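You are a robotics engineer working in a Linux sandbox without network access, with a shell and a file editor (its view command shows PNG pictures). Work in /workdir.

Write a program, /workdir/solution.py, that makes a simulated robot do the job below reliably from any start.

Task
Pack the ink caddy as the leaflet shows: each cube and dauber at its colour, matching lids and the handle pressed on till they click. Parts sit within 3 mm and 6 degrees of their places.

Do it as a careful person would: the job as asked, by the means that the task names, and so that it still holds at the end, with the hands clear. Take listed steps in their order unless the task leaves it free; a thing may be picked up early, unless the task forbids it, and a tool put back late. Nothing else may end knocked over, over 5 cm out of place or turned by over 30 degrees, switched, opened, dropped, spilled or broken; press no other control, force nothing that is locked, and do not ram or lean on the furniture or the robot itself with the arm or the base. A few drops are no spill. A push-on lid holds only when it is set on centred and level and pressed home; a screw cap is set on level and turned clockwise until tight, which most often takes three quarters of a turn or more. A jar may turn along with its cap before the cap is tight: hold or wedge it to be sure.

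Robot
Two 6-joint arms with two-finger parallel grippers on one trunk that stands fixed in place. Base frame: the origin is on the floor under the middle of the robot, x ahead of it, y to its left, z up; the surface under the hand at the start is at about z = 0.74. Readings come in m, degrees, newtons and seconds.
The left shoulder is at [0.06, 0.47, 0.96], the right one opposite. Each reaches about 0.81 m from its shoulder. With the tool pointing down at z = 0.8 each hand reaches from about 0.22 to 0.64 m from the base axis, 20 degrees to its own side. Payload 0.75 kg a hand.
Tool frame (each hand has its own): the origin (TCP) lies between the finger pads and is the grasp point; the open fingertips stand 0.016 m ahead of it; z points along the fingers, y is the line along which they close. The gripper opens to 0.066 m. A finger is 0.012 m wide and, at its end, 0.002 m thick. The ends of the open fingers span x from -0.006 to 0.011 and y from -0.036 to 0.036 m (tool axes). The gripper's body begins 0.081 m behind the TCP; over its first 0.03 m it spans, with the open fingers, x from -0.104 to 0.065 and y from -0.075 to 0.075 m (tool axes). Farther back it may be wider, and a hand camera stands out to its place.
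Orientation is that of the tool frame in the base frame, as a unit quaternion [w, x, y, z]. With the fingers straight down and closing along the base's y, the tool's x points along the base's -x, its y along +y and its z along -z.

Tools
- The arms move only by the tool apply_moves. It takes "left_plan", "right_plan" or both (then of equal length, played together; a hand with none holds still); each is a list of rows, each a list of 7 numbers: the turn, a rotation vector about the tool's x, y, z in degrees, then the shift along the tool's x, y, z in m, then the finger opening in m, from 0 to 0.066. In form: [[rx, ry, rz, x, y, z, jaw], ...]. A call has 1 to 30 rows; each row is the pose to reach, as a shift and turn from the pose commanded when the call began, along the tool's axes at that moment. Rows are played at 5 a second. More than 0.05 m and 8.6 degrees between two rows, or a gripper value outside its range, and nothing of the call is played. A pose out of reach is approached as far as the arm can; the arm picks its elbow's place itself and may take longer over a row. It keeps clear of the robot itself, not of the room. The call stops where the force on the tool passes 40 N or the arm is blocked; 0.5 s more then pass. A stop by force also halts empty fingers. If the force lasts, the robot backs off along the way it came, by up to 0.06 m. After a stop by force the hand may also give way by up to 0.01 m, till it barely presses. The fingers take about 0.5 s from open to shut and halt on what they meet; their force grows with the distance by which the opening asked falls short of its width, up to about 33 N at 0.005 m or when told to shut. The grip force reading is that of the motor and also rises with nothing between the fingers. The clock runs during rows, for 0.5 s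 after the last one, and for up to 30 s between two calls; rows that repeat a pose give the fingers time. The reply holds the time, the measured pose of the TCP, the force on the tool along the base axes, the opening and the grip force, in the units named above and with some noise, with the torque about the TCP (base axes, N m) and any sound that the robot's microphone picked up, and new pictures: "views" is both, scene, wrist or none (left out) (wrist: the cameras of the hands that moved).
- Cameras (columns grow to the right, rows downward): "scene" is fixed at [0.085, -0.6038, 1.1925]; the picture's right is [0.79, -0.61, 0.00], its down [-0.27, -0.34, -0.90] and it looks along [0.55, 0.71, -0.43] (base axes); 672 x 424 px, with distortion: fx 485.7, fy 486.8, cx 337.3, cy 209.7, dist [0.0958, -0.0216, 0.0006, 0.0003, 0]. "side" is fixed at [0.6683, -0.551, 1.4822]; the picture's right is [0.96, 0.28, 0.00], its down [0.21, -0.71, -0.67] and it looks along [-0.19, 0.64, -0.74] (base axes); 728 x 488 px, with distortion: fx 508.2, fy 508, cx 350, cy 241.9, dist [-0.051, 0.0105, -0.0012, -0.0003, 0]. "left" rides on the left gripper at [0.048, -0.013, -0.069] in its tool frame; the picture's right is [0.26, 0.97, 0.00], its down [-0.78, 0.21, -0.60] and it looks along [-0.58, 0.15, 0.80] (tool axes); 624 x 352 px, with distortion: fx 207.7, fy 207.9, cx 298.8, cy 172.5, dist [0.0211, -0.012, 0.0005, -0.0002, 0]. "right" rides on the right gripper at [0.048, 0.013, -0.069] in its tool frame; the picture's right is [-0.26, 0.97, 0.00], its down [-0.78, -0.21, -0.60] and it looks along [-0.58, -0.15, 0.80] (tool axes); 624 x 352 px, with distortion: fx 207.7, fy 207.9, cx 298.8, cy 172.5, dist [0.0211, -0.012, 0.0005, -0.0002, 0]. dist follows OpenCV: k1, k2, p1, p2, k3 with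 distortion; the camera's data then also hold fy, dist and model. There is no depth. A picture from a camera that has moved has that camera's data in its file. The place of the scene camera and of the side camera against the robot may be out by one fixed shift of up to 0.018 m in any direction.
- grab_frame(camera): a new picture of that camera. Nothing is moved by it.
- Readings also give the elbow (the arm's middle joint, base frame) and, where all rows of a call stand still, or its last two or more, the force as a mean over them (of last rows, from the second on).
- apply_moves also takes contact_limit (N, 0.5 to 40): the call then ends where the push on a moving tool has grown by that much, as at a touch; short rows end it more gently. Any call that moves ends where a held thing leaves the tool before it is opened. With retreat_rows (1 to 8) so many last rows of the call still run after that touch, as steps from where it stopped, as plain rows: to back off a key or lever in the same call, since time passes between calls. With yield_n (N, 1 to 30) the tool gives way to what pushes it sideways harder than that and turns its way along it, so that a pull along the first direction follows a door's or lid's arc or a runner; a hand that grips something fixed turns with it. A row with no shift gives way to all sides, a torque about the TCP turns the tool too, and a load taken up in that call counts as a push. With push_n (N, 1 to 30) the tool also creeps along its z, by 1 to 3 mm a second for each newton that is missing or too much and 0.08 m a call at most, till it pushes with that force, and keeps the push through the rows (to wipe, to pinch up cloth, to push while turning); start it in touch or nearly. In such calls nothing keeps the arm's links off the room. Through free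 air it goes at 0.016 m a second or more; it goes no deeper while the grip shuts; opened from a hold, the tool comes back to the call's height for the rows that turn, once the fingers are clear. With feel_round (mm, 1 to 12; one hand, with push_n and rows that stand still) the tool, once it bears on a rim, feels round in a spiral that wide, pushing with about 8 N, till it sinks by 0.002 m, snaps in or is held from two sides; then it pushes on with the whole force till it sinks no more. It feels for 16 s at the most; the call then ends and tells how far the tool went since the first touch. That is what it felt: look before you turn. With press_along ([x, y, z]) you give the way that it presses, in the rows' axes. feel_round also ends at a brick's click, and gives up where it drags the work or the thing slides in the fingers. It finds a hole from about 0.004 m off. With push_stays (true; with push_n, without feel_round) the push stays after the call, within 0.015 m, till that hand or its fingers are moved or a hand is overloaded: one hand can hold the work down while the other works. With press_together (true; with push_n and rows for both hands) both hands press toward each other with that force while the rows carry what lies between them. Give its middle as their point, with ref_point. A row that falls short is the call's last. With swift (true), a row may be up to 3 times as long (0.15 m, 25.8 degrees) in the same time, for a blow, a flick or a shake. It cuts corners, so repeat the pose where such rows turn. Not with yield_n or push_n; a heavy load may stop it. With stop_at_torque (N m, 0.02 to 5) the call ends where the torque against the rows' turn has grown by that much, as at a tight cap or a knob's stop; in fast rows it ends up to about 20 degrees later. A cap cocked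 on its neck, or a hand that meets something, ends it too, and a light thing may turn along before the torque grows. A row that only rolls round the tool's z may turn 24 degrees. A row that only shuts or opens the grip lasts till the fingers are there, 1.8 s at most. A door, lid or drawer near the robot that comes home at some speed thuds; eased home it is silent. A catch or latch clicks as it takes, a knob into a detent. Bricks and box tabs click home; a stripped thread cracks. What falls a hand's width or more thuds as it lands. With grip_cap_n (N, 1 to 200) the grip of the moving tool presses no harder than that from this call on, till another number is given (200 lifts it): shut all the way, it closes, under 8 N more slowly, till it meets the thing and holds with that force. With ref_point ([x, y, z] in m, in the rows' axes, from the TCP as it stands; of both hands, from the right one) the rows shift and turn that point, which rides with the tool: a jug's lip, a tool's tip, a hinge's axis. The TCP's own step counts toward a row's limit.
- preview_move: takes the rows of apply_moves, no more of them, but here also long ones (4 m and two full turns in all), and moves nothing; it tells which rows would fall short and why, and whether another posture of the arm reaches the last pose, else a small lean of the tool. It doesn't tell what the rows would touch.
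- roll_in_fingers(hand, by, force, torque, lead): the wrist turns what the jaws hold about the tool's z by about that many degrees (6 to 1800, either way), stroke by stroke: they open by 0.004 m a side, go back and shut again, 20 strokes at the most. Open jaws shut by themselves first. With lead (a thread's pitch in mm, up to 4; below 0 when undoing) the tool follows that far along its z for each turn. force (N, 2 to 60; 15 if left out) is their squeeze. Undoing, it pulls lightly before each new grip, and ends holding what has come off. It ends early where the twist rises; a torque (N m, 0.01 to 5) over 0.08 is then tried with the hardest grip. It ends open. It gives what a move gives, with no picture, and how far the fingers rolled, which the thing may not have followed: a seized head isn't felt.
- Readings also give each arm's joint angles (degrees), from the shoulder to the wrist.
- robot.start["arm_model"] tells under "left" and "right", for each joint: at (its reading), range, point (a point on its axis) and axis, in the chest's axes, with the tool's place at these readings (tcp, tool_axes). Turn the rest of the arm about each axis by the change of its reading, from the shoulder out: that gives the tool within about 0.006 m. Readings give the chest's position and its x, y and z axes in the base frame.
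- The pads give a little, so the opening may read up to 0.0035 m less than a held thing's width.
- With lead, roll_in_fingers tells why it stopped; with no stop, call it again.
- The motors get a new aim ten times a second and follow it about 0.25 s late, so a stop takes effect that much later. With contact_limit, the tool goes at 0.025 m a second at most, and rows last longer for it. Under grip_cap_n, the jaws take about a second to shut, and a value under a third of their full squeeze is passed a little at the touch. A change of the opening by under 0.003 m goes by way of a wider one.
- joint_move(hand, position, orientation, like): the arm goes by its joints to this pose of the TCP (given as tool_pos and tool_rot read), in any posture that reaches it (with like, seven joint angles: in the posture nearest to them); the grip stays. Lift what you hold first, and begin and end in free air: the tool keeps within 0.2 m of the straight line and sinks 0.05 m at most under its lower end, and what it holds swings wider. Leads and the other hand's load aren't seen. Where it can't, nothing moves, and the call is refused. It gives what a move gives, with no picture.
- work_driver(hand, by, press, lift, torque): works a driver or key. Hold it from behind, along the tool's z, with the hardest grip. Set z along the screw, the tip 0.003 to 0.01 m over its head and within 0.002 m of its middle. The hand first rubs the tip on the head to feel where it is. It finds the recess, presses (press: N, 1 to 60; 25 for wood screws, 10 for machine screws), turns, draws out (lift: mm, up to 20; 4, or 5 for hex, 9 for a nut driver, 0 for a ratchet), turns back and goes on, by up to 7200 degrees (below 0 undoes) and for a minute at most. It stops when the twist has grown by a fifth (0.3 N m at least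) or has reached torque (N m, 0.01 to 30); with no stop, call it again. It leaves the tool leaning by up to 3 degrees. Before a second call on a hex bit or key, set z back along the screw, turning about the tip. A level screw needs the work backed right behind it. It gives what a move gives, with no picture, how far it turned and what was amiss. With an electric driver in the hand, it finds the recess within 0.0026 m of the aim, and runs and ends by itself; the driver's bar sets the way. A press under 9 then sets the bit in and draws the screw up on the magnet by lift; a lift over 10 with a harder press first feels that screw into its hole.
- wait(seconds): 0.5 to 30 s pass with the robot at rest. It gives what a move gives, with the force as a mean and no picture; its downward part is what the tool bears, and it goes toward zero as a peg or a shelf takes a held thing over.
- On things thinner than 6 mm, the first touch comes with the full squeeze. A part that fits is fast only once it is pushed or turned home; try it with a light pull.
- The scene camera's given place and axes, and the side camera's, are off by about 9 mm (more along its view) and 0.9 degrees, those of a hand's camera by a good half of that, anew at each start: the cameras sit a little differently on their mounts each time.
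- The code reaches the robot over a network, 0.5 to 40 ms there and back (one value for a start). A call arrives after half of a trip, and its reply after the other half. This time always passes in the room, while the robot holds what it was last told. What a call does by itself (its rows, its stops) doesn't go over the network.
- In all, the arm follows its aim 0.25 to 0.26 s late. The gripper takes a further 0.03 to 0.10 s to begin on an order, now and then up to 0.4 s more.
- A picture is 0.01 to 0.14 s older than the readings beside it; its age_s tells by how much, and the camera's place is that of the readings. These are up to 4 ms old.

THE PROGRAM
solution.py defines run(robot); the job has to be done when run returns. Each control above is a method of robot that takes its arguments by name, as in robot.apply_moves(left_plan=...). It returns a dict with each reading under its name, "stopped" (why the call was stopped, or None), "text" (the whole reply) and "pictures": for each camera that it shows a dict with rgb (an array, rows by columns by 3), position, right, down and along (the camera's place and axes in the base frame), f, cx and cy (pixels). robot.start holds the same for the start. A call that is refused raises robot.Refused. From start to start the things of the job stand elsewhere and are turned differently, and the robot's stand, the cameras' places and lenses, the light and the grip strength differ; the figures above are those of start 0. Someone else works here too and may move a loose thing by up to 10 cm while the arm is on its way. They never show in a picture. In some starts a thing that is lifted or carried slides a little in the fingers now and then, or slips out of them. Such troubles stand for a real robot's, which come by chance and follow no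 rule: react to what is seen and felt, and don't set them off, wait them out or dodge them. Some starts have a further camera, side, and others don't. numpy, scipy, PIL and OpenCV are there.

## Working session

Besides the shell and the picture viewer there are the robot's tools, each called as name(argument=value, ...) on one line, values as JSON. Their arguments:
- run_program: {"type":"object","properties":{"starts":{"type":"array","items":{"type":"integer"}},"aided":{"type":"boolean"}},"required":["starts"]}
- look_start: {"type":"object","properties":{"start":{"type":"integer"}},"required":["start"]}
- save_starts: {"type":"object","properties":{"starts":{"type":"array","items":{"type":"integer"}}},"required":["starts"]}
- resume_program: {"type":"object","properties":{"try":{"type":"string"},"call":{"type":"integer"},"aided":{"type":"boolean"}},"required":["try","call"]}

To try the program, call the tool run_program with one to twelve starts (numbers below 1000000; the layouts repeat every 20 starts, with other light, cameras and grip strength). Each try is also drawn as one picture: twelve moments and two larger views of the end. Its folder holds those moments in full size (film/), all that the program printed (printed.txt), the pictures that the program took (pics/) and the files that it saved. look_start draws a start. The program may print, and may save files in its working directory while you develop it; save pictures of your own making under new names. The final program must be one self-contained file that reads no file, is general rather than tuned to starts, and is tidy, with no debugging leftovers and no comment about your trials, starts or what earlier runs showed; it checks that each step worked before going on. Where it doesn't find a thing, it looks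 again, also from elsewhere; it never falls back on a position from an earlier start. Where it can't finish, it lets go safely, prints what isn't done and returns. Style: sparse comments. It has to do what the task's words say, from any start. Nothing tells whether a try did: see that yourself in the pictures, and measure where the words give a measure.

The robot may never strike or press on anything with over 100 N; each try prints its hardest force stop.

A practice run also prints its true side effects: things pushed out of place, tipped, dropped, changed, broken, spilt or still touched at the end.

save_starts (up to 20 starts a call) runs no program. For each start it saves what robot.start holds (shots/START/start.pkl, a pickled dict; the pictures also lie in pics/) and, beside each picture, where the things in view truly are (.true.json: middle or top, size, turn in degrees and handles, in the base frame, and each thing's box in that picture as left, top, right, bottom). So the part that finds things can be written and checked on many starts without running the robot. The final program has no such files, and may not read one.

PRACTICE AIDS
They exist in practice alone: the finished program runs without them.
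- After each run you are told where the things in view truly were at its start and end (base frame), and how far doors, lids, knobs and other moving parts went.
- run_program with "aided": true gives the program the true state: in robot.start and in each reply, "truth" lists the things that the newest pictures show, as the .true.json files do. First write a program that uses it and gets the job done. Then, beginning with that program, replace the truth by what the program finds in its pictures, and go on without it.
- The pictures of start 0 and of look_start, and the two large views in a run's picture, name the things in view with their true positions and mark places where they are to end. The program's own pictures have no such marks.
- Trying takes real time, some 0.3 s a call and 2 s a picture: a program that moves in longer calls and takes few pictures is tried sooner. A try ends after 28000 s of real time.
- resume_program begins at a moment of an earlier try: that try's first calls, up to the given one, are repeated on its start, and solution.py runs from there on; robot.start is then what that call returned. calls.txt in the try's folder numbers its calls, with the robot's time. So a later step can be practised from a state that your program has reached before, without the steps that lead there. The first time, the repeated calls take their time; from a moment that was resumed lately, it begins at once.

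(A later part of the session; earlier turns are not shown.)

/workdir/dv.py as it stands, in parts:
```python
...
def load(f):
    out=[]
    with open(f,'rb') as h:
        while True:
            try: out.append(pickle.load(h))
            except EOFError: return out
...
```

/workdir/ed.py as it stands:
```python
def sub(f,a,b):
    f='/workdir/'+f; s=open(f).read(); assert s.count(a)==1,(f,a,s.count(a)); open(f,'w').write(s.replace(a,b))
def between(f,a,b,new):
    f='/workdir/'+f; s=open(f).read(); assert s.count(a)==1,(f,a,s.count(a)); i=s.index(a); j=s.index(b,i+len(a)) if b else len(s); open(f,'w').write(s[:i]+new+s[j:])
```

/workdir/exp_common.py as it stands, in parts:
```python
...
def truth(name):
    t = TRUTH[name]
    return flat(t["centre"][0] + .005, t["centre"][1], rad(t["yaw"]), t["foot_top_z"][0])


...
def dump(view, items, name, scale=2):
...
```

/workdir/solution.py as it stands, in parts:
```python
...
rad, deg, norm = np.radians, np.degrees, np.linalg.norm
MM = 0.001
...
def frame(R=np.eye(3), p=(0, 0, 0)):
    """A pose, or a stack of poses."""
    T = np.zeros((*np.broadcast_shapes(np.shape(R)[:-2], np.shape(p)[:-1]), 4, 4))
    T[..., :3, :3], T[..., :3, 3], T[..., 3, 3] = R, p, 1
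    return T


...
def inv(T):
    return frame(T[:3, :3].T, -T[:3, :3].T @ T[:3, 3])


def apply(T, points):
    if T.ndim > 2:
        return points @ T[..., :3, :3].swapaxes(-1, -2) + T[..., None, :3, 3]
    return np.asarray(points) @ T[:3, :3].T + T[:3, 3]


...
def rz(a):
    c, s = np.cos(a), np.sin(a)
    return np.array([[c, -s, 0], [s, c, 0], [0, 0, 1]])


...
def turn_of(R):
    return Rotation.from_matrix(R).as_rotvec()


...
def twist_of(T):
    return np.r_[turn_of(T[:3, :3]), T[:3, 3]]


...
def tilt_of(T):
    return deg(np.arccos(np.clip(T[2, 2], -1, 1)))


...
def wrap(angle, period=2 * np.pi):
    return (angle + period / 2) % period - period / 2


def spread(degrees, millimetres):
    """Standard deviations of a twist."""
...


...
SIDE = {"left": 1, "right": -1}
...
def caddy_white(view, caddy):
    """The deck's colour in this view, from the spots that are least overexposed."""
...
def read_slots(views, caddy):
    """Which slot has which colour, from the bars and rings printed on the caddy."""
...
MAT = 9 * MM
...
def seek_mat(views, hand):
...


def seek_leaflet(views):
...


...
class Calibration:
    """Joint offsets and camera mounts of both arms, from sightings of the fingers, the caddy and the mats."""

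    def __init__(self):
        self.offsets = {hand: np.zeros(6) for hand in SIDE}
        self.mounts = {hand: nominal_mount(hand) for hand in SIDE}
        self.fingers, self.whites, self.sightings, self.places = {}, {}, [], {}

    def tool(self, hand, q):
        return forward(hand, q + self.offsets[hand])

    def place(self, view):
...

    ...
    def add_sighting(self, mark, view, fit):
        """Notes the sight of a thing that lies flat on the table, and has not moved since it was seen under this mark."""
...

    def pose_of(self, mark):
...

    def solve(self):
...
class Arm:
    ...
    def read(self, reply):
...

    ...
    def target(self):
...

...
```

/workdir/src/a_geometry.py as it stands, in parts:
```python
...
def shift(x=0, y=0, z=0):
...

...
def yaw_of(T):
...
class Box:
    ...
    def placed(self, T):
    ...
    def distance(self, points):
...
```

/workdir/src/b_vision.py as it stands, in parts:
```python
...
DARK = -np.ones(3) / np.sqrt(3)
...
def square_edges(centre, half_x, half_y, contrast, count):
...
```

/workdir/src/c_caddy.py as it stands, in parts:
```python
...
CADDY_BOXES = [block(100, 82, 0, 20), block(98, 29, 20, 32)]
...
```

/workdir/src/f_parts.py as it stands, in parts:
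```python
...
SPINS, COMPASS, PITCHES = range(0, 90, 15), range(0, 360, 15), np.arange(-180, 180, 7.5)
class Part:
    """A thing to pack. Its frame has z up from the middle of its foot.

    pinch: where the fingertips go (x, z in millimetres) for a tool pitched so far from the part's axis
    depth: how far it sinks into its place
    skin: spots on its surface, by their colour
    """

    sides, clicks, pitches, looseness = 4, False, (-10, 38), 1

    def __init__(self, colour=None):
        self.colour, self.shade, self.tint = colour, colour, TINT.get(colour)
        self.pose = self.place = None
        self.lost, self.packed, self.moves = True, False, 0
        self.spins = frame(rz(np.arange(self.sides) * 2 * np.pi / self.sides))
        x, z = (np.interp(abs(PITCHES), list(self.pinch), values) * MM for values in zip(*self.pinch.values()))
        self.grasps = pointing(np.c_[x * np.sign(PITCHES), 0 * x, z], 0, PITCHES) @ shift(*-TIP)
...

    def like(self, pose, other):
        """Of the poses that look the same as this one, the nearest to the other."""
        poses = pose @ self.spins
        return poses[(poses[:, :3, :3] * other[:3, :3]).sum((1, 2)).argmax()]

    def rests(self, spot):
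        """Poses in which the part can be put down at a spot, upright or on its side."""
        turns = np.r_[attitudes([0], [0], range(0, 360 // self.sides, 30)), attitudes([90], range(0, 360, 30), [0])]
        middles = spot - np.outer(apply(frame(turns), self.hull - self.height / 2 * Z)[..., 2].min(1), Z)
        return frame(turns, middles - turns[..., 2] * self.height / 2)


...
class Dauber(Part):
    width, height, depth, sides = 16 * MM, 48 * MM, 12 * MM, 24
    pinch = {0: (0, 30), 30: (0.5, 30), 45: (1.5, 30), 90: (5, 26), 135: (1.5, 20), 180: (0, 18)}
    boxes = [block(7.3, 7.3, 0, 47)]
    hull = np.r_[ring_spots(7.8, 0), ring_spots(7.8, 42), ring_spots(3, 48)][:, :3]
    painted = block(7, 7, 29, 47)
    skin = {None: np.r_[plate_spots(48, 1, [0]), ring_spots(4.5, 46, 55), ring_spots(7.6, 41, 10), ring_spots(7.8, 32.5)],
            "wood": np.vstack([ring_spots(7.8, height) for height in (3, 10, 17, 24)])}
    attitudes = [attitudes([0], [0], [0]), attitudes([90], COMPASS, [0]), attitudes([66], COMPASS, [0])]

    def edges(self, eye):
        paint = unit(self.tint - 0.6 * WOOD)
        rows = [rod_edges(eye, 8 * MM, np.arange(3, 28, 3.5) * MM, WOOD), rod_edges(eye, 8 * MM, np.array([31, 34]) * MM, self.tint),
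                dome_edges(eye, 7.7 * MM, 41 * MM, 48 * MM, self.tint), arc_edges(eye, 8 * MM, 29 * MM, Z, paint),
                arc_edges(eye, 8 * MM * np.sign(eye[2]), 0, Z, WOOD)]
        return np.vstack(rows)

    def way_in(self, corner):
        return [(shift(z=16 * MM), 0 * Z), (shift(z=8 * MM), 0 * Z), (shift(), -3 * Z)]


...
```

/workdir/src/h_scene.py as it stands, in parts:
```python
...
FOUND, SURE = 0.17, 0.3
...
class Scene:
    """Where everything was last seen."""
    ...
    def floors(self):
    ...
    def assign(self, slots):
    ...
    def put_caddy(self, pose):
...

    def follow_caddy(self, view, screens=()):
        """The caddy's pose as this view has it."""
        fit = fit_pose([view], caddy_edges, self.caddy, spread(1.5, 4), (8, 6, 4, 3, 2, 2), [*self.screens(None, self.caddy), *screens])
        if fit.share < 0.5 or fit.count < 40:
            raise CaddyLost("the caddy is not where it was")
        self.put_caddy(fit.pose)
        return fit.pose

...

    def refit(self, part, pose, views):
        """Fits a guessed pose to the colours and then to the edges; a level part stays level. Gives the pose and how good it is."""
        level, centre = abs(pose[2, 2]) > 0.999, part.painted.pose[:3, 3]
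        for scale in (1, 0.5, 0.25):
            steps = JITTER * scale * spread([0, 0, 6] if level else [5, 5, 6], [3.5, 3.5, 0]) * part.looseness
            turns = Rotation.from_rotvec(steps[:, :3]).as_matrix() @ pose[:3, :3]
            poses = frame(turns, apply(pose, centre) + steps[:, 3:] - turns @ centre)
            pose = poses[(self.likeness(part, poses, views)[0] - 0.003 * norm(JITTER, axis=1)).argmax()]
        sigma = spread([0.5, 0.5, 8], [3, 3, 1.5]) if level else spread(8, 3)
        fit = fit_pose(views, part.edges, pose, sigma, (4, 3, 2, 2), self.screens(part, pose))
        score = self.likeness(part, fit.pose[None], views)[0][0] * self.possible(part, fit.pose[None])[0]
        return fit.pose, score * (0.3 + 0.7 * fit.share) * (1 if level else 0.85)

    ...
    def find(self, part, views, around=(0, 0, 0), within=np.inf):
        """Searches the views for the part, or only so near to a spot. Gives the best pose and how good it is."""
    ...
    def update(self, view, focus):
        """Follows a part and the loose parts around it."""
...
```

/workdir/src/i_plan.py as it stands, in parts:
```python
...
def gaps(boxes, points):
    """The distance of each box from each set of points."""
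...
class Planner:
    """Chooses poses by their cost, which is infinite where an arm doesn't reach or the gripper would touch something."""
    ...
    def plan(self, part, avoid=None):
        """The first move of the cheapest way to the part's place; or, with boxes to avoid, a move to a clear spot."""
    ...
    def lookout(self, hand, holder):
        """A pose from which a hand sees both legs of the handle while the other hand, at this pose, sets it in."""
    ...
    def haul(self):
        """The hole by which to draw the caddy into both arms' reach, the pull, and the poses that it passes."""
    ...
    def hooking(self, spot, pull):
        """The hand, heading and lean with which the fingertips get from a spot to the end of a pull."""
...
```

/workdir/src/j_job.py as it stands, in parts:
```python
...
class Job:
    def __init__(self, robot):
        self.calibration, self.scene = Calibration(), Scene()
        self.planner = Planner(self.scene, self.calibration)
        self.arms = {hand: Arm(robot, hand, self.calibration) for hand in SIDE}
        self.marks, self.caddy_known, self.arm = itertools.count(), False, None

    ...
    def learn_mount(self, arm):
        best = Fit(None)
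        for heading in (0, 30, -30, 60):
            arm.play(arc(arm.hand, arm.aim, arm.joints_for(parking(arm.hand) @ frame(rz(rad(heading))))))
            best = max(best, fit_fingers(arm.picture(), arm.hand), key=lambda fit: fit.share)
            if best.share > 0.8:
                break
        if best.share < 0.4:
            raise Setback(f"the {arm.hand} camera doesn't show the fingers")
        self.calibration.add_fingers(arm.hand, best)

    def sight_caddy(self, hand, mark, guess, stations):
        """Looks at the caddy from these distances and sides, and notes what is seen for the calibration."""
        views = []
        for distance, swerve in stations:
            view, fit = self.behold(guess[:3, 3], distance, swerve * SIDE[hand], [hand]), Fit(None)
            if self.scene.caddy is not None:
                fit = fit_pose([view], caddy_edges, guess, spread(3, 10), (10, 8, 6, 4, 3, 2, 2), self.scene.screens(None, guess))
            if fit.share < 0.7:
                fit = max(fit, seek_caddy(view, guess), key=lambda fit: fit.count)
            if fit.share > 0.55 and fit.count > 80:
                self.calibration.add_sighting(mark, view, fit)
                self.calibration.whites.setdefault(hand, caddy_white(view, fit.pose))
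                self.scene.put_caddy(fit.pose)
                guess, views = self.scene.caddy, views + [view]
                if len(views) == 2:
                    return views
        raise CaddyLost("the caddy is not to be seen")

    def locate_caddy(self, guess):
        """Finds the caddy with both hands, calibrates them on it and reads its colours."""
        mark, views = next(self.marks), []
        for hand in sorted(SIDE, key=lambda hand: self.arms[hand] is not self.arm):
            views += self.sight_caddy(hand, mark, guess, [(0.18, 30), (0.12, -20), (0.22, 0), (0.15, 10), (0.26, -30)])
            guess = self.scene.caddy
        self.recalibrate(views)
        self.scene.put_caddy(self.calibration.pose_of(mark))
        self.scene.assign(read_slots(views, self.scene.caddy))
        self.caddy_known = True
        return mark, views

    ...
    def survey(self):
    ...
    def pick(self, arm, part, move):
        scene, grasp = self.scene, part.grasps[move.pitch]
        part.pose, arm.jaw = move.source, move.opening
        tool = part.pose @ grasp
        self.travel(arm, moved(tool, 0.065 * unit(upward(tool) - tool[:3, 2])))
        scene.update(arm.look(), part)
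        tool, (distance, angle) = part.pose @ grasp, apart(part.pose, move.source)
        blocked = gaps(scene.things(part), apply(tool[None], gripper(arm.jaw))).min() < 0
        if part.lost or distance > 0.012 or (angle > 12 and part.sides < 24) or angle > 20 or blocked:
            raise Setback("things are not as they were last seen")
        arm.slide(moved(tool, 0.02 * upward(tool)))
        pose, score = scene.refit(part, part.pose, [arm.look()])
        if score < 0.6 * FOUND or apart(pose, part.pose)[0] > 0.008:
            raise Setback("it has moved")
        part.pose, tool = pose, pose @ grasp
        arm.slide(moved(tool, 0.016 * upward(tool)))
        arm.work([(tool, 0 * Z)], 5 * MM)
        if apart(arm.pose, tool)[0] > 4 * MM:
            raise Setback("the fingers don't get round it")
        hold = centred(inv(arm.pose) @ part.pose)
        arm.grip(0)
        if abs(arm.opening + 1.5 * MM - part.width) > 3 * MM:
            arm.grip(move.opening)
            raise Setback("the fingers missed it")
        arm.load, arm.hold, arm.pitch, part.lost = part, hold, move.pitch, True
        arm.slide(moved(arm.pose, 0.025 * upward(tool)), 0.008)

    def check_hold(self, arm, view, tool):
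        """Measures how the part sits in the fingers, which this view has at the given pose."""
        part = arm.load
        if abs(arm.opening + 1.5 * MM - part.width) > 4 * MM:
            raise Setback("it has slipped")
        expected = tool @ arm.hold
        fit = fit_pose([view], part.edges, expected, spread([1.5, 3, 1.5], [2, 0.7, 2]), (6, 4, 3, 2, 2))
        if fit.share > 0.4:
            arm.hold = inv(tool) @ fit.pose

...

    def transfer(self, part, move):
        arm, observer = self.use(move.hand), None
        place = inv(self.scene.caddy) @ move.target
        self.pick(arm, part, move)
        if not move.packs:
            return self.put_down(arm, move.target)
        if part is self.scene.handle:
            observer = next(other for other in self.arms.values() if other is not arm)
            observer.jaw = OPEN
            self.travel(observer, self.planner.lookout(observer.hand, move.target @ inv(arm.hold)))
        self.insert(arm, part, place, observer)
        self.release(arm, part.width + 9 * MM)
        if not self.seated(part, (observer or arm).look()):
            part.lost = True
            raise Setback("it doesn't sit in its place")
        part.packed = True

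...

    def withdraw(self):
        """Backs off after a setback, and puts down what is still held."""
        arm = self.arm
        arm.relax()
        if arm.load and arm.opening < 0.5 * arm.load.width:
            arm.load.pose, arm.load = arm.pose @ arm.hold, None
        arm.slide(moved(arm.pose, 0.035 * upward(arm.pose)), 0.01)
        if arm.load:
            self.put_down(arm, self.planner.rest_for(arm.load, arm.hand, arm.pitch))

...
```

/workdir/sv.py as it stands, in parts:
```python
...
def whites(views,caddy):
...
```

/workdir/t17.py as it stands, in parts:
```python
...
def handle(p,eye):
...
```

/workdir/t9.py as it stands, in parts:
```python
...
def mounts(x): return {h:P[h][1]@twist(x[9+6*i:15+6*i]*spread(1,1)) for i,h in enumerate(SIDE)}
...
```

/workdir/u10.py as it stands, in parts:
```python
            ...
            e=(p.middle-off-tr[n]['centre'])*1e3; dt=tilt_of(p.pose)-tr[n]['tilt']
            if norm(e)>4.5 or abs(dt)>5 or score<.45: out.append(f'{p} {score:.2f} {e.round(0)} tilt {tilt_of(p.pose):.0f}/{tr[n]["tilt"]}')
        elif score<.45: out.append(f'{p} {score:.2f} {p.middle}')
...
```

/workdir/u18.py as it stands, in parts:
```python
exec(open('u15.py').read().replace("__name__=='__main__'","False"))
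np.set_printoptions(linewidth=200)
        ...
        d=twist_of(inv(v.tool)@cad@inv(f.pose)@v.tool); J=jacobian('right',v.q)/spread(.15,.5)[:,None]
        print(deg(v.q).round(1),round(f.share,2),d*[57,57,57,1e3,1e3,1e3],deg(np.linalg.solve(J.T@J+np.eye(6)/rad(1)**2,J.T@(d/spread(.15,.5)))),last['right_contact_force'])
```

```bash
cd /workdir && cat runs/021_start37/calls.txt | head -8 && cat runs/021_start37/pics/006_right.json && python - <<'EOF'
from ed import *
between('src/f_parts.py','    def like(self','    def rests(','''    def like(self, pose, other):
        """Of the poses that look the same as this one, the nearest to the other."""
        R = pose[:3, :3].T @ other[:3, :3]
        spin = np.arctan2(R[1, 0] - R[0, 1], R[0, 0] + R[1, 1])
        return pose @ frame(rz(spin if self.round else spin - wrap(spin, 2 * np.pi / self.sides)))

''')
sub('src/f_parts.py','sides, clicks, pitches, looseness = 4, False, (-10, 38), 1','sides, round, clicks, pitches, looseness = 4, False, False, (-10, 38), 1')
sub('src/f_parts.py','width, height, depth, sides = 16 * MM, 48 * MM, 12 * MM, 24','width, height, depth, sides, round = 16 * MM, 48 * MM, 12 * MM, 24, True')
sub('src/h_scene.py','''    def refit(self, part, pose, views):''','''    def refit(self, part, guess, views):''')
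sub('src/h_scene.py','''        level, centre = abs(pose[2, 2]) > 0.999, part.painted.pose[:3, 3]
''','''        pose, level, centre = guess, abs(guess[2, 2]) > 0.999, part.painted.pose[:3, 3]
''')
sub('src/h_scene.py','return fit.pose, score * (0.3','return part.like(fit.pose, guess), score * (0.3')
sub('src/j_job.py','(angle > 12 and part.sides < 24) or angle > 20 or blocked','angle > 12 or blocked')
EOF
cat > rec.py <<'EOF'


# ---------------------------------------------------------------- development only
import pickle, time, os, traceback, sys
np.set_printoptions(precision=1, suppress=True, linewidth=200)
LOG, EVENTS, CFG = open("log.txt", "w"), open("events.pkl", "wb"), {}
if os.path.exists("/workdir/cfg.py"):
    exec(open("/workdir/cfg.py").read(), CFG)


class Recorder:
    def __init__(self, robot):
        self.robot, self.start, self.Refused, self.calls, self.t, self.truth = robot, robot.start, robot.Refused, 0, 0, {}
        self.note(robot.start)

    def note(self, reply):
        self.t = reply.get("t", self.t)
        self.truth = {t["name"].replace("ink ", ""): t for t in reply.get("truth") or []} or self.truth
        if reply.get("heard") or reply.get("stopped"):
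            log("   HEARD", reply.get("heard"), "STOP", reply.get("stopped"))

    def __getattr__(self, name):
        if name.startswith("__"):
            raise AttributeError(name)

        def call(**options):
            self.calls += 1
            try:
                reply = getattr(self.robot, name)(**options)
            except self.Refused as refusal:
                log("REFUSED", name, str(refusal)[:200])
                raise
            self.note(reply)
            return reply
        return call


def log(*a):
    print(f"{REC.calls:4d} {REC.t:6.1f} {time.process_time():5.0f}", *a, file=LOG, flush=True)


def show(T):
    return "None" if T is None else f"{T[:3, 3] * 1e3}{deg(turn_of(T[:3, :3]))}"


def snapshot():
    s = JOB.scene
    return dict(cal={k: v for k, v in JOB.calibration.__dict__.items()}, caddy=s.caddy, leaflet=s.leaflet, mats={h: m.pose for h, m in s.mats.items()},
                parts=[{k: getattr(p, k) for k in ("pose", "place", "lost", "packed", "moves")} for p in s.parts],
                arms={h: {k: (str(v) if k == "load" and v else v) for k, v in a.__dict__.items() if k not in ("robot", "calibration", "reply")} for h, a in JOB.arms.items()},
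                known=JOB.caddy_known, arm=JOB.arm and JOB.arm.hand)


def event(kind, **data):
    state = snapshot()
    if kind != "advance":
        state["cal"] = {k: v for k, v in state["cal"].items() if k != "sightings"}
    pickle.dump(dict(kind=kind, call=REC.calls, state=state, truth=REC.truth, **data), EVENTS)
    EVENTS.flush()


def spy(cls, name, before=None, after=None):
    inner = getattr(cls, name)

    def outer(*a, **k):
        kept = before(*a, **k) if before else None
        result = inner(*a, **k)
        if after:
            after(kept, result, *a, **k)
        return result
    setattr(cls, name, outer)


def off_truth(part, pose):
    t = REC.truth.get(str(part))
    if t is None or pose is None:
        return ""
    return f"err {(apply(pose, part.height / 2 * Z) - t['centre']) * 1e3} tilt {tilt_of(pose):.0f}/{t['tilt']}"


def after_look(_, view, arm):
    view.call = REC.calls
    event("look", hand=arm.hand, q=view.q, opening=view.opening, by=sys._getframe(2).f_code.co_name)


def after_fit(_, fit, views, model, pose, *a, **k):
    by = sys._getframe(2).f_code.co_name
    if by in ("check_hold", "seated", "follow_caddy", "sight_caddy"):
        log("    fit", by, f"{fit.share:.2f} {fit.count:.0f}", show(inv(pose) @ fit.pose))


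def after_refit(_, result, scene, part, guess, views):
    if sys._getframe(2).f_code.co_name == "pick":
        log("    close", f"{result[1]:.2f}", show(inv(guess) @ result[0]), off_truth(part, result[0]))


def after_update(old, _, scene, view, focus):
    log("    update", "LOST" if focus.lost else "", show(inv(old[str(focus)]) @ focus.pose), off_truth(focus, focus.pose),
        [f"{p} moved {norm(apply(old[str(p)], p.height / 2 * Z) - p.middle) * 1e3:.0f}" for p in scene.parts
         if p.pose is not None and norm(apply(old[str(p)], p.height / 2 * Z) - p.middle) > 0.006])


def after_work(_, __, arm, stages, *a):
    if sys._getframe(2).f_code.co_name == "insert":
        goal = sys._getframe(2).f_locals["goal"]
        log("    work", show(inv(goal) @ arm.pose @ arm.hold), arm.reply[arm.hand + "_contact_force"])
    elif sys._getframe(2).f_code.co_name != "relax":
        log("    work miss", (arm.pose - stages[-1][0])[:3, 3] * 1e3, arm.reply[arm.hand + "_contact_force"])


def before_transfer(job, part, move):
    lean = lambda T: deg(np.arctan2(-T[2, 0], -T[2, 2]))
    g = part.grasps[move.pitch]
    log("  move", part, move.hand, "pitch", PITCHES[move.pitch], f"open {move.opening * 1e3:.0f} from", part.middle * 1e3, f"tilt {tilt_of(part.pose):.0f} lean {lean(move.source @ g):.0f}",
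        "PACK" if move.packs else f"to {move.target[:3, 3] * 1e3} tilt {tilt_of(move.target):.0f}", f"lean {lean(move.target @ g):.0f}")


def before_advance(job, part):
    log("advance", part, part.moves)
    event("advance", part=str(part))


def after_survey(_, __, job):
    for p in job.scene.parts:
        log("  ", p, "LOST" if p.lost else f"{p.middle * 1e3} {tilt_of(p.pose):.0f}")


def after_solve(_, __, cal):
    res = np.array([twist_of(inv(cal.tool(h, q) @ cal.mounts[h] @ seen) @ cal.pose_of(m)) * [57, 57, 57, 1e3, 1e3, 1e3] for h, q, seen, w, m in cal.sightings])
    log("  solve", len(res), "rms", np.sqrt((res ** 2).mean(0)), "max", abs(res).max(0))


spy(Arm, "look", after=after_look)
spy(Arm, "work", after=after_work)
spy(Arm, "settle", after=lambda _, __, arm, T: log("    settled", (arm.pose - T)[:3, 3] * 1e3))
spy(Arm, "grip", after=lambda _, __, arm, opening: opening or log("    gripped", arm.opening))
spy(Scene, "refit", after=after_refit)
spy(Scene, "update", lambda scene, view, focus: {str(p): p.pose for p in scene.parts}, after_update)
spy(Job, "transfer", before_transfer)
spy(Job, "advance", before_advance)
spy(Job, "survey", after=after_survey)
spy(Job, "search", after=lambda _, __, job, part: log("  found", part, part.middle * 1e3, off_truth(part, part.pose)))
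spy(Job, "seated", after=lambda _, ok, job, part, view: log("    seated", ok, off_truth(part, job.scene.caddy @ part.place)))
spy(Job, "withdraw", lambda job: log("  SETBACK", sys.exception()))
spy(Job, "locate_caddy", after=lambda _, __, job, guess: log("  caddy", show(job.scene.caddy), REC.truth.get("weighted caddy")))
spy(Calibration, "solve", after=after_solve)
spy(Calibration, "add_fingers", lambda cal, hand, fit: log("  fingers", hand, round(fit.share, 2)))
plain_fit, plain_run, plain_init = fit_pose, run, Job.__init__


def fit_pose(*a, **k):
    fit = plain_fit(*a, **k)
    after_fit(None, fit, *a, **k)
    return fit


def job_init(job, robot):
    global JOB
    plain_init(job, robot)
    JOB = job
    if CFG.get("resume"):
        folder, call = CFG["resume"]
        with open(f"/workdir/runs/{folder}/events.pkl", "rb") as f:
            while True:
                e = pickle.load(f)
                if e["kind"] == "advance" and e["call"] == call:
                    break
        s, scene = e["state"], job.scene
        job.calibration.__dict__.update(s["cal"])
        scene.caddy, scene.leaflet, job.caddy_known, job.arm = s["caddy"], s["leaflet"], s["known"], job.arms[s["arm"]]
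        job.marks = itertools.count(100)
        for h in SIDE:
            scene.mats[h].pose = s["mats"][h]
            job.arms[h].jaw = s["arms"][h]["jaw"]
        for p, d in zip(scene.parts, s["parts"]):
            p.__dict__.update(d)
            p.moves = 0
        job.survey = lambda: None
        REC.calls = call + 2
    if "setup" in CFG:
        CFG["setup"](job, globals())


Job.__init__ = job_init


def run(robot):
    global REC
    REC = Recorder.__new__(Recorder)
    REC.__init__(robot)
    try:
        plain_run(REC)
    except Exception:
        log(traceback.format_exc())
        print(traceback.format_exc()[-900:])
    log("end")
EOF
cat > mk.sh <<'EOF'
#!/bin/bash
# mk.sh: dev build (with logging);  mk.sh final: the plain program
cd /workdir
if [ "$1" = final ]; then cat src/[a-z]_*.py > solution.py; else cat src/[a-z]_*.py rec.py > solution.py; fi
python -m py_compile solution.py
EOF
cat > w4.py <<'EOF'
# offline planner test on the surveys
exec(open('sv.py').read())
def world2(s):
    old,caddy,views,tr,calls=survey(s)
    cal=Calibration(); cal.errors={h:np.r_[old.offsets[h],np.zeros(9)] for h in SIDE}; cal.mounts,cal.fingers=old.mounts,old.fingers
    for k in (0,1,5,6):
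        f=fit_pose([views[k]],caddy_edges,caddy,spread(3,10),(4,3,2,2))
        if deg(views[k].q[2])>21: cal.add_sighting('caddy',views[k],f)
        cal.whites[views[k].hand]=caddy_white(views[k],f.pose)
    for v in views: cal.place(v)
    sc=Scene(); sc.caddy=caddy
    sc.assign(read_slots([views[k] for k in (0,1,5,6)],caddy)); sc.leaflet=seek_leaflet(views)
    for h,mat in sc.mats.items():
        mat.pose=seek_mat(views,h)
        for v in views:
            f=fit_pose([v],mat.edges,mat.pose,spread(1,6),(10,8,6,4,3,2,2))
            if f.share>.6 and f.count>40 and deg(v.q[2])>21: cal.add_sighting(h,v,f)
    cal.solve()
    for v in views: cal.place(v)
    sc.caddy=cal.pose_of('caddy')
    for h,mat in sc.mats.items(): mat.pose=cal.pose_of(h)
    sc.handle.pose, sc.handle.lost = sc.mats["right"].pose @ frame(rz(np.pi / 2), (67.8 * MM, 0, MAT)), False
    out=[]
    for p in sc.parts[:-1]:
        pose,score=sc.find(p,views)
        if score>FOUND: p.pose,p.lost=pose,False
        else: out.append(f'{p} {score:.2f}')
    print(s,out)
    pickle.dump((cal.__dict__,sc.caddy,sc.leaflet,{h:m.pose for h,m in sc.mats.items()},[(p.pose,p.place,p.lost) for p in sc.parts]),open(f'v/w2_{s}.pkl','wb'))
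for s in map(int,sys.argv[1:]): world2(s)
EOF
(OMP_NUM_THREADS=1 python w4.py $(seq 20 29) & OMP_NUM_THREADS=1 python w4.py $(seq 30 39); wait)
```

```text
1 0.8 s joint_move
2 1.6 s joint_move
3 3.9 s apply_moves
4 6.8 s apply_moves
5 6.9 s grab_frame
6 9.0 s apply_moves
7 9.1 s grab_frame
8 10.2 s apply_moves
{"position": [0.3882, -0.0566, 0.9952], "right": [-0.2603, 0.9654, 0.0198], "down": [0.7262, 0.1823, 0.6628], "along": [0.6363, 0.1869, -0.7484], "f": 207.7, "cx": 298.8, "cy": 172.5, "fy": 207.9, "dist": [0.0211, -0.012, 0.0005, -0.0002, 0], "model": "radial", "age_s": 0.091}30 []
31 []
32 []
33 []
34 ['blue lid 0.11']
35 []
36 []
37 []
38 []
39 []
20 []
21 []
22 []
23 []
24 ['orange lid 0.15']
25 []
26 []
27 []
28 []
29 ['orange lid 0.15']
```

```bash
cd /workdir && cat > w5.py <<'EOF'
exec(open('sv.py').read())
def w2(s):
    c,caddy,leaf,mats,parts=pickle.load(open(f'v/w2_{s}.pkl','rb'))
    cal=Calibration(); cal.__dict__.update(c); sc=Scene(); sc.caddy,sc.leaflet=caddy,leaf
    for h in mats: sc.mats[h].pose=mats[h]
    for p,(a,b,c) in zip(sc.parts,parts): p.pose,p.place,p.lost=a,b,c
    return cal,sc
lean = lambda T: deg(np.arctan2(-T[2, 0], -T[2, 2]))
if __name__=='__main__':
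 for s in map(int,sys.argv[1:]):
    cal,sc=w2(s); pl=Planner(sc,cal); t0=time.time(); out=[]
    for it in range(4):
        hook,pull,poses=pl.haul(); lane=[CADDY_BOXES[0].placed(p) for p in poses[2:]]; again=False
        for part in sc.parts:
            if not part.lost and min(b.distance(apply(part.pose,part.hull)).min() for b in lane)<.012:
                m=pl.plan(part,lane); out.append(f'ASIDE {part} {m and m.hand}')
                if m: part.pose=m.target; again=True; break
        if not again: break
    rim=apply(shift(z=5*MM),square_edges(np.zeros(3),.1,.082,DARK,9)[:,:3])
    hk=pl.hooking(apply(sc.caddy,hook),pull)
    print(s,'yaw',round(deg(yaw_of(sc.caddy))),'->',round(deg(yaw_of(poses[-1]))),poses[-1][:2,3]*1e3,'matgap',round(gaps(sc.floors(),apply(poses,rim)).min()*1e3),hk[0],round(hk[1]),hk[2])
    sc.put_caddy(poses[-1])
    for step in sc.steps:
        for part in step:
            if part.lost: continue
            txt=[]
            for k in range(6):
                m=pl.plan(part)
                if m is None: txt.append('NONE'); break
                g=part.grasps[m.pitch]
                txt.append(f'{m.hand[0]}{lean(m.source@g):.0f}/{lean(m.target@g):.0f}'+('n' if m.opening<part.width+.01 else ''))
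                part.pose=m.target
                if m.packs: part.packed=True; break
            if len(txt)>1 or txt[0]=='NONE' or 'n' in txt[0] or max(lean(m.source@g),lean(m.target@g))>31 or lean(m.target@g)<0 or part is sc.handle: out.append(f'{str(part)[:3]}{str(part).split()[-1][0].upper()}:'+' '.join(txt))
    T=pl.lookout('left',m.target@g); 
    print('    ',round(time.time()-t0),'s',' | '.join(out),'obs',T[:3,3]*1e3)
EOF
(OMP_NUM_THREADS=1 python w5.py $(seq 20 29) > v/o1.txt 2>&1 & OMP_NUM_THREADS=1 python w5.py $(seq 30 39) > v/o2.txt 2>&1; wait); cat v/o1.txt v/o2.txt
```

```text
20 yaw 90 -> 95 [324.94  16.28] matgap 19 left -28 10.0
     53 s oraL:r13/-7 | yelL:r28/38 | redD:l53/53 l7/7 | oraD:l13/-7 l-37/53 l7/7 | greD:l21/8 l-37/53 l7/7 | purD:l17/23 l-37/53 l7/7 | hanH:r15/15 obs [206.78  16.28 894.71]
21 yaw 175 -> -160 [328.42  10.6 ] matgap 49 left -29 10.0
     13 s purC:l10/-7 | redD:l-39/53 l7/7 | purD:l38/38 | hanH:r23/23 obs [288.   121.64 894.71]
22 yaw 95 -> 98 [324.9   0.9] matgap 20 left -29 12.5
     22 s ASIDE green lid right | oraD:l-15/-15n l-37/53 l7/7 | hanH:r23/23 obs [208.53 -19.62 894.71]
23 yaw 170 -> 172 [324.79  17.02] matgap 24 left -34 10.0
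     14 s bluD:l15/15 l-37/53 l7/7 | hanH:r15/15 obs [345.31 133.39 894.71]
24 yaw 163 -> 178 [323.61  -0.48] matgap 40 left -30 10.0
     23 s purC:l5/-15 l7/7 | oraD:l14/0 l-37/53 l7/7 | bluD:l-39/53 l7/7 | hanH:r15/15 obs [323.61 117.69 894.71]
25 yaw 91 -> 91 [325.     0.06] matgap 27 left -33 15.0
     17 s purD:l22/23 l-37/53 r23/23 | hanH:r15/15 obs [206.83   0.06 894.71]
26 yaw 16 -> 13 [324.97  -2.47] matgap 35 right 35 10.0
     18 s oraD:l18/8 l-37/53 l7/7 | hanH:r15/15 obs [304.45 113.9  894.71]
27 yaw 84 -> 91 [325.07  31.67] matgap 18 left -27 12.5
     31 s purL:r22/23 l23/23 | redD:l16/23 l-37/53 l7/7 | greD:l20/23 l-37/53 l7/7 | hanH:r15/15 obs [206.91  31.67 894.71]
28 yaw 6 -> 0 [326.67  -5.12] matgap 19 left -35 10.0
     22 s redC:l13/-7 | greD:l21/23 l-37/53 l7/7 | hanH:r-38/-38 r7/7 obs [326.67 113.05 894.71]
29 yaw 92 -> 91 [325.01  29.82] matgap 19 left -30 12.5
     10 s ASIDE green lid right | redC:l11/-7 | redL:r26/38 | hanH:r15/15 obs [206.84  29.82 894.71]
30 yaw 113 -> 104 [325.81  -2.39] matgap 20 right 33 12.5
     22 s purC:l20/-7 | oraL:r3/-7 | purD:l22/23 l-37/53 l7/7 | hanH:r15/15 obs [209.44 -22.91 894.71]
31 yaw 15 -> 3 [330.06   3.86] matgap 25 left -34 10.0
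     30 s purC:l16/-7 | redD:l12/15 l-37/53 l7/7 | oraD:l19/23 l-37/53 l7/7 | hanH:r15/15 obs [330.06 122.02 894.71]
32 yaw 73 -> 83 [325.54  32.6 ] matgap 21 left -29 10.0
     11 s redL:r8/30 l23/23 | hanH:r15/15 obs [209.16  53.12 894.71]
33 yaw 87 -> 91 [325.02  31.08] matgap 25 left -30 10.0
     16 s purC:l16/-7 | redL:r10/23 l23/23 | oraD:l38/38 | greD:l20/23 l-37/53 l7/7 | hanH:r15/15 obs [206.86  31.08 894.71]
34 yaw 99 -> 99 [324.97  15.2 ] matgap 22 left -30 10.0
     12 s purC:l6/-7 | bluD:l-39/53 l7/7 | hanH:r15/15 obs [208.6   -5.32 894.71]
35 yaw 85 -> 87 [325.03  15.43] matgap 32 left -31 17.5
     7 s hanH:r15/15 obs [206.87  15.43 894.71]
36 yaw 88 -> 90 [325.01  30.76] matgap 27 left -30 10.0
     9 s redL:r23/23 l23/23 | hanH:r15/15 obs [206.85  30.76 894.71]
37 yaw 91 -> 94 [324.96  30.99] matgap 23 left -28 10.0
     21 s ASIDE yellow lid right | ASIDE green lid right | greD:l21/23 l-37/53 l7/7 | hanH:r23/23 obs [206.79  30.99 894.71]
38 yaw 95 -> 94 [325.    29.98] matgap 19 left -30 10.0
     10 s ASIDE green lid right | hanH:r23/23 obs [206.84  29.98 894.71]
39 yaw 85 -> 93 [325.04  17.1 ] matgap 19 left -29 10.0
     40 s ASIDE green lid right | oraD:l25/0 l-37/53 l7/7 | greD:l20/23 l-37/53 l7/7 | bluD:l53/53 l7/7 | hanH:r15/15 obs [206.88  17.1  894.71]
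```

```bash
cd /workdir
./mk.sh
```

```text
(no output)
```

run_program(starts=[20,23,35], aided=true)

```text
start 20: the program ran to its end; ended at 534 s after 261 calls; force stops 0; side effects: none; picture: runs/022_start20/film.png
truly, at the start (base frame, m): weighted ink caddy middle [0.518, 0.055, 0.756], turned -90.0 degrees; red ink cube middle [0.41, 0.31, 0.755], turned 129.0 degrees; red dauber middle [0.763, 0.341, 0.764], turned -71.0 degrees; orange ink cube middle [0.523, 0.383, 0.759], turned -88.0 degrees; orange dauber middle [0.59, 0.272, 0.773], turned -88.0 degrees; yellow ink cube middle [0.454, 0.207, 0.759], turned -1.0 degrees; yellow dauber middle [0.588, 0.352, 0.773], turned -88.0 degrees; green ink cube middle [0.493, 0.267, 0.759], turned -20.0 degrees; green dauber middle [0.643, 0.207, 0.753], turned 134.0 degrees; blue ink cube middle [0.524, 0.33, 0.759], turned -88.0 degrees; blue dauber middle [0.604, 0.505, 0.764], turned 123.0 degrees; purple ink cube middle [0.407, 0.457, 0.756], turned 43.0 degrees; purple dauber middle [0.639, 0.35, 0.748], turned -84.0 degrees; red lid middle [0.515, -0.271, 0.754], turned 75.0 degrees; orange lid middle [0.428, -0.295, 0.752], turned -80.0 degrees; yellow lid middle [0.578, -0.082, 0.752], turned -153.0 degrees
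truly, at the end (base frame, m): weighted ink caddy middle [0.295, 0.031, 0.756], turned -88.0 degrees; red ink cube middle [0.344, 0.094, 0.767], turned -178.0 degrees; orange ink cube middle [0.346, 0.033, 0.764], turned 2.0 degrees; orange dauber middle [0.59, 0.272, 0.773], turned -88.0 degrees; yellow ink cube middle [0.348, -0.024, 0.764], turned 2.0 degrees; yellow dauber middle [0.588, 0.352, 0.773], turned -88.0 degrees; green ink cube middle [0.242, 0.086, 0.764], turned 2.0 degrees; green dauber middle [0.643, 0.207, 0.753], turned 134.0 degrees; blue ink cube middle [0.244, 0.03, 0.764], turned -87.0 degrees; blue dauber middle [0.604, 0.505, 0.764], turned 123.0 degrees; purple ink cube middle [0.336, 0.3, 0.75], turned 112.0 degrees; purple dauber middle [0.639, 0.35, 0.748], turned -84.0 degrees; red lid middle [0.515, -0.271, 0.754], turned 75.0 degrees; orange lid middle [0.428, -0.295, 0.752], turned -80.0 degrees; yellow lid middle [0.578, -0.082, 0.752], turned -153.0 degrees; green lid middle [0.447, -0.109, 0.754], turned -78.0 degrees
red cube: things are not as they were last seen
green cube: things are not as they were last seen
purple cube: things are not as they were last seen
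purple cube: things are not as they were last seen
purple cube: things are not as they were last seen
purple cube: things are not as they were last seen
purple cube: the caddy is not where it was
purple cube: things are not as they were last seen
purple cube: things are not as they were last seen
purple cube: the fingers missed it
purple cube: the fingers missed it
purple cube: the fingers missed it
purple cube: things are not as they were last seen
purple cube: things are not as they were last seen
Not packed: purple cube, red lid, orange lid, yellow lid, green lid, blue lid, purple lid, red dauber, orange dauber, yellow dauber, green dauber, blue dauber, purple dauber, handle

start 23: the program ran to its end; ended at 1045 s after 552 calls; force stops 0; side effects: none; picture: runs/022_start23/film.png
truly, at the start (base frame, m): weighted ink caddy middle [0.498, 0.048, 0.756], turned 171.0 degrees; red ink cube middle [0.412, 0.304, 0.75], turned 0.0 degrees; red dauber middle [0.598, 0.39, 0.773], turned -90.0 degrees; orange ink cube middle [0.553, 0.411, 0.759], turned -19.0 degrees; orange dauber middle [0.645, 0.211, 0.764], turned -17.0 degrees; yellow ink cube middle [0.41, 0.235, 0.75], turned -36.0 degrees; yellow dauber middle [0.659, 0.292, 0.764], turned 58.0 degrees; green ink cube middle [0.517, 0.222, 0.759], turned -104.0 degrees; green dauber middle [0.647, 0.254, 0.764], turned -5.0 degrees; blue ink cube middle [0.497, 0.347, 0.759], turned -46.0 degrees; blue dauber middle [0.653, 0.444, 0.748], turned -93.0 degrees; purple ink cube middle [0.411, 0.389, 0.75], turned -159.0 degrees; purple dauber middle [0.569, 0.324, 0.773], turned 124.0 degrees; red lid middle [0.534, -0.292, 0.754], turned -90.0 degrees; orange lid middle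 [0.49, -0.354, 0.753], turned -35.0 degrees; yellow lid middle [0.549, -0.128, 0.754], turned 139.0 degrees
truly, at the end (base frame, m): weighted ink caddy middle [0.325, 0.001, 0.756], turned 166.0 degrees; red ink cube middle [0.366, -0.063, 0.764], turned -104.0 degrees; red dauber middle [0.375, -0.027, 0.784], turned -137.0 degrees; orange ink cube middle [0.313, -0.049, 0.764], turned -104.0 degrees; orange dauber middle [0.321, -0.014, 0.784], turned -78.0 degrees; yellow ink cube middle [0.257, -0.035, 0.764], turned -104.0 degrees; yellow dauber middle [0.266, 0.001, 0.784], turned -3.0 degrees; green ink cube middle [0.391, 0.037, 0.764], turned 166.0 degrees; green dauber middle [0.382, 0.002, 0.784], turned -80.0 degrees; blue ink cube middle [0.337, 0.051, 0.764], turned -104.0 degrees; blue dauber middle [0.337, 0.307, 0.764], turned 173.0 degrees; purple ink cube middle [0.282, 0.064, 0.764], turned 76.0 degrees; purple dauber middle [0.274, 0.03, 0.784], turned 34.0 degrees; red lid middle [0.366, -0.063, 0.774], turned -15.0 degrees; orange lid middle [0.313, -0.049, 0.774], turned -15.0 degrees; yellow lid middle [0.257, -0.035, 0.774], turned -105.0 degrees
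blue dauber: things are not as they were last seen
blue dauber: things are not as they were last seen
blue dauber: things are not as they were last seen
blue dauber: things are not as they were last seen
blue dauber: things are not as they were last seen
blue dauber: things are not as they were last seen
blue dauber: things are not as they were last seen
blue dauber: things are not as they were last seen
blue dauber: things are not as they were last seen
blue dauber: things are not as they were last seen
Not packed: blue dauber, handle

start 35: the program ran to its end; ended at 1378 s after 645 calls; force stops 0; side effects: none; picture: runs/022_start35/film.png
truly, at the start (base frame, m): weighted ink caddy middle [0.518, 0.014, 0.756], turned -95.0 degrees; red ink cube middle [0.449, 0.278, 0.759], turned -77.0 degrees; red dauber middle [0.502, 0.48, 0.764], turned -48.0 degrees; orange ink cube middle [0.406, 0.445, 0.75], turned 153.0 degrees; orange dauber middle [0.598, 0.22, 0.773], turned -90.0 degrees; yellow ink cube middle [0.47, 0.208, 0.759], turned -90.0 degrees; yellow dauber middle [0.656, 0.372, 0.764], turned 134.0 degrees; green ink cube middle [0.534, 0.208, 0.759], turned -90.0 degrees; green dauber middle [0.65, 0.242, 0.764], turned 176.0 degrees; blue ink cube middle [0.506, 0.295, 0.759], turned -111.0 degrees; blue dauber middle [0.721, 0.309, 0.764], turned -36.0 degrees; purple ink cube middle [0.455, 0.356, 0.759], turned -94.0 degrees; purple dauber middle [0.56, 0.257, 0.773], turned -153.0 degrees; red lid middle [0.584, -0.352, 0.754], turned 2.0 degrees; orange lid middle [0.473, -0.347, 0.754], turned 84.0 degrees; yellow lid middle [0.513, -0.182, 0.754], turned 132.0 degrees
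truly, at the end (base frame, m): weighted ink caddy middle [0.292, -0.003, 0.756], turned -94.0 degrees; red ink cube middle [0.346, 0.05, 0.764], turned -94.0 degrees; orange ink cube middle [0.343, -0.005, 0.764], turned 176.0 degrees; orange dauber middle [0.598, 0.22, 0.773], turned -90.0 degrees; yellow ink cube middle [0.34, -0.062, 0.764], turned -94.0 degrees; yellow dauber middle [0.656, 0.372, 0.764], turned 134.0 degrees; green ink cube middle [0.246, 0.057, 0.764], turned -4.0 degrees; green dauber middle [0.65, 0.242, 0.764], turned 176.0 degrees; blue ink cube middle [0.242, 0.001, 0.764], turned -94.0 degrees; blue dauber middle [0.721, 0.309, 0.764], turned -36.0 degrees; purple ink cube middle [0.238, -0.055, 0.764], turned -94.0 degrees; purple dauber middle [0.56, 0.257, 0.773], turned -153.0 degrees; red lid middle [0.584, -0.352, 0.754], turned 2.0 degrees; orange lid middle [0.473, -0.347, 0.754], turned 84.0 degrees; yellow lid middle [0.513, -0.182, 0.754], turned 132.0 degrees; green lid middle [0.375, -0.125, 0.745], turned -172.0 degrees
red cube: the caddy is not where it was
red cube: it doesn't go in
red cube: the caddy is not where it was
orange cube: the caddy is not where it was
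orange cube: the caddy is not where it was
yellow cube: the caddy is not where it was
yellow cube: the caddy is not where it was
yellow cube: the caddy is not where it was
red cube: no way to take it
red cube: no way to take it
red cube: no way to take it
red cube: no way to take it
yellow cube: the caddy is not where it was
yellow cube: the caddy is not where it was
yellow cube: the caddy is not where it was
yellow cube: the caddy is not where it was
red cube: no way to take it
red cube: no way to take it
red cube: no way to take it
red cube: no way to take it
Not packed: red cube, red lid, orange lid, yellow lid, green lid, blue lid, purple lid, red dauber, orange dauber, yellow dauber, green dauber, blue dauber, purple dauber, handle
```

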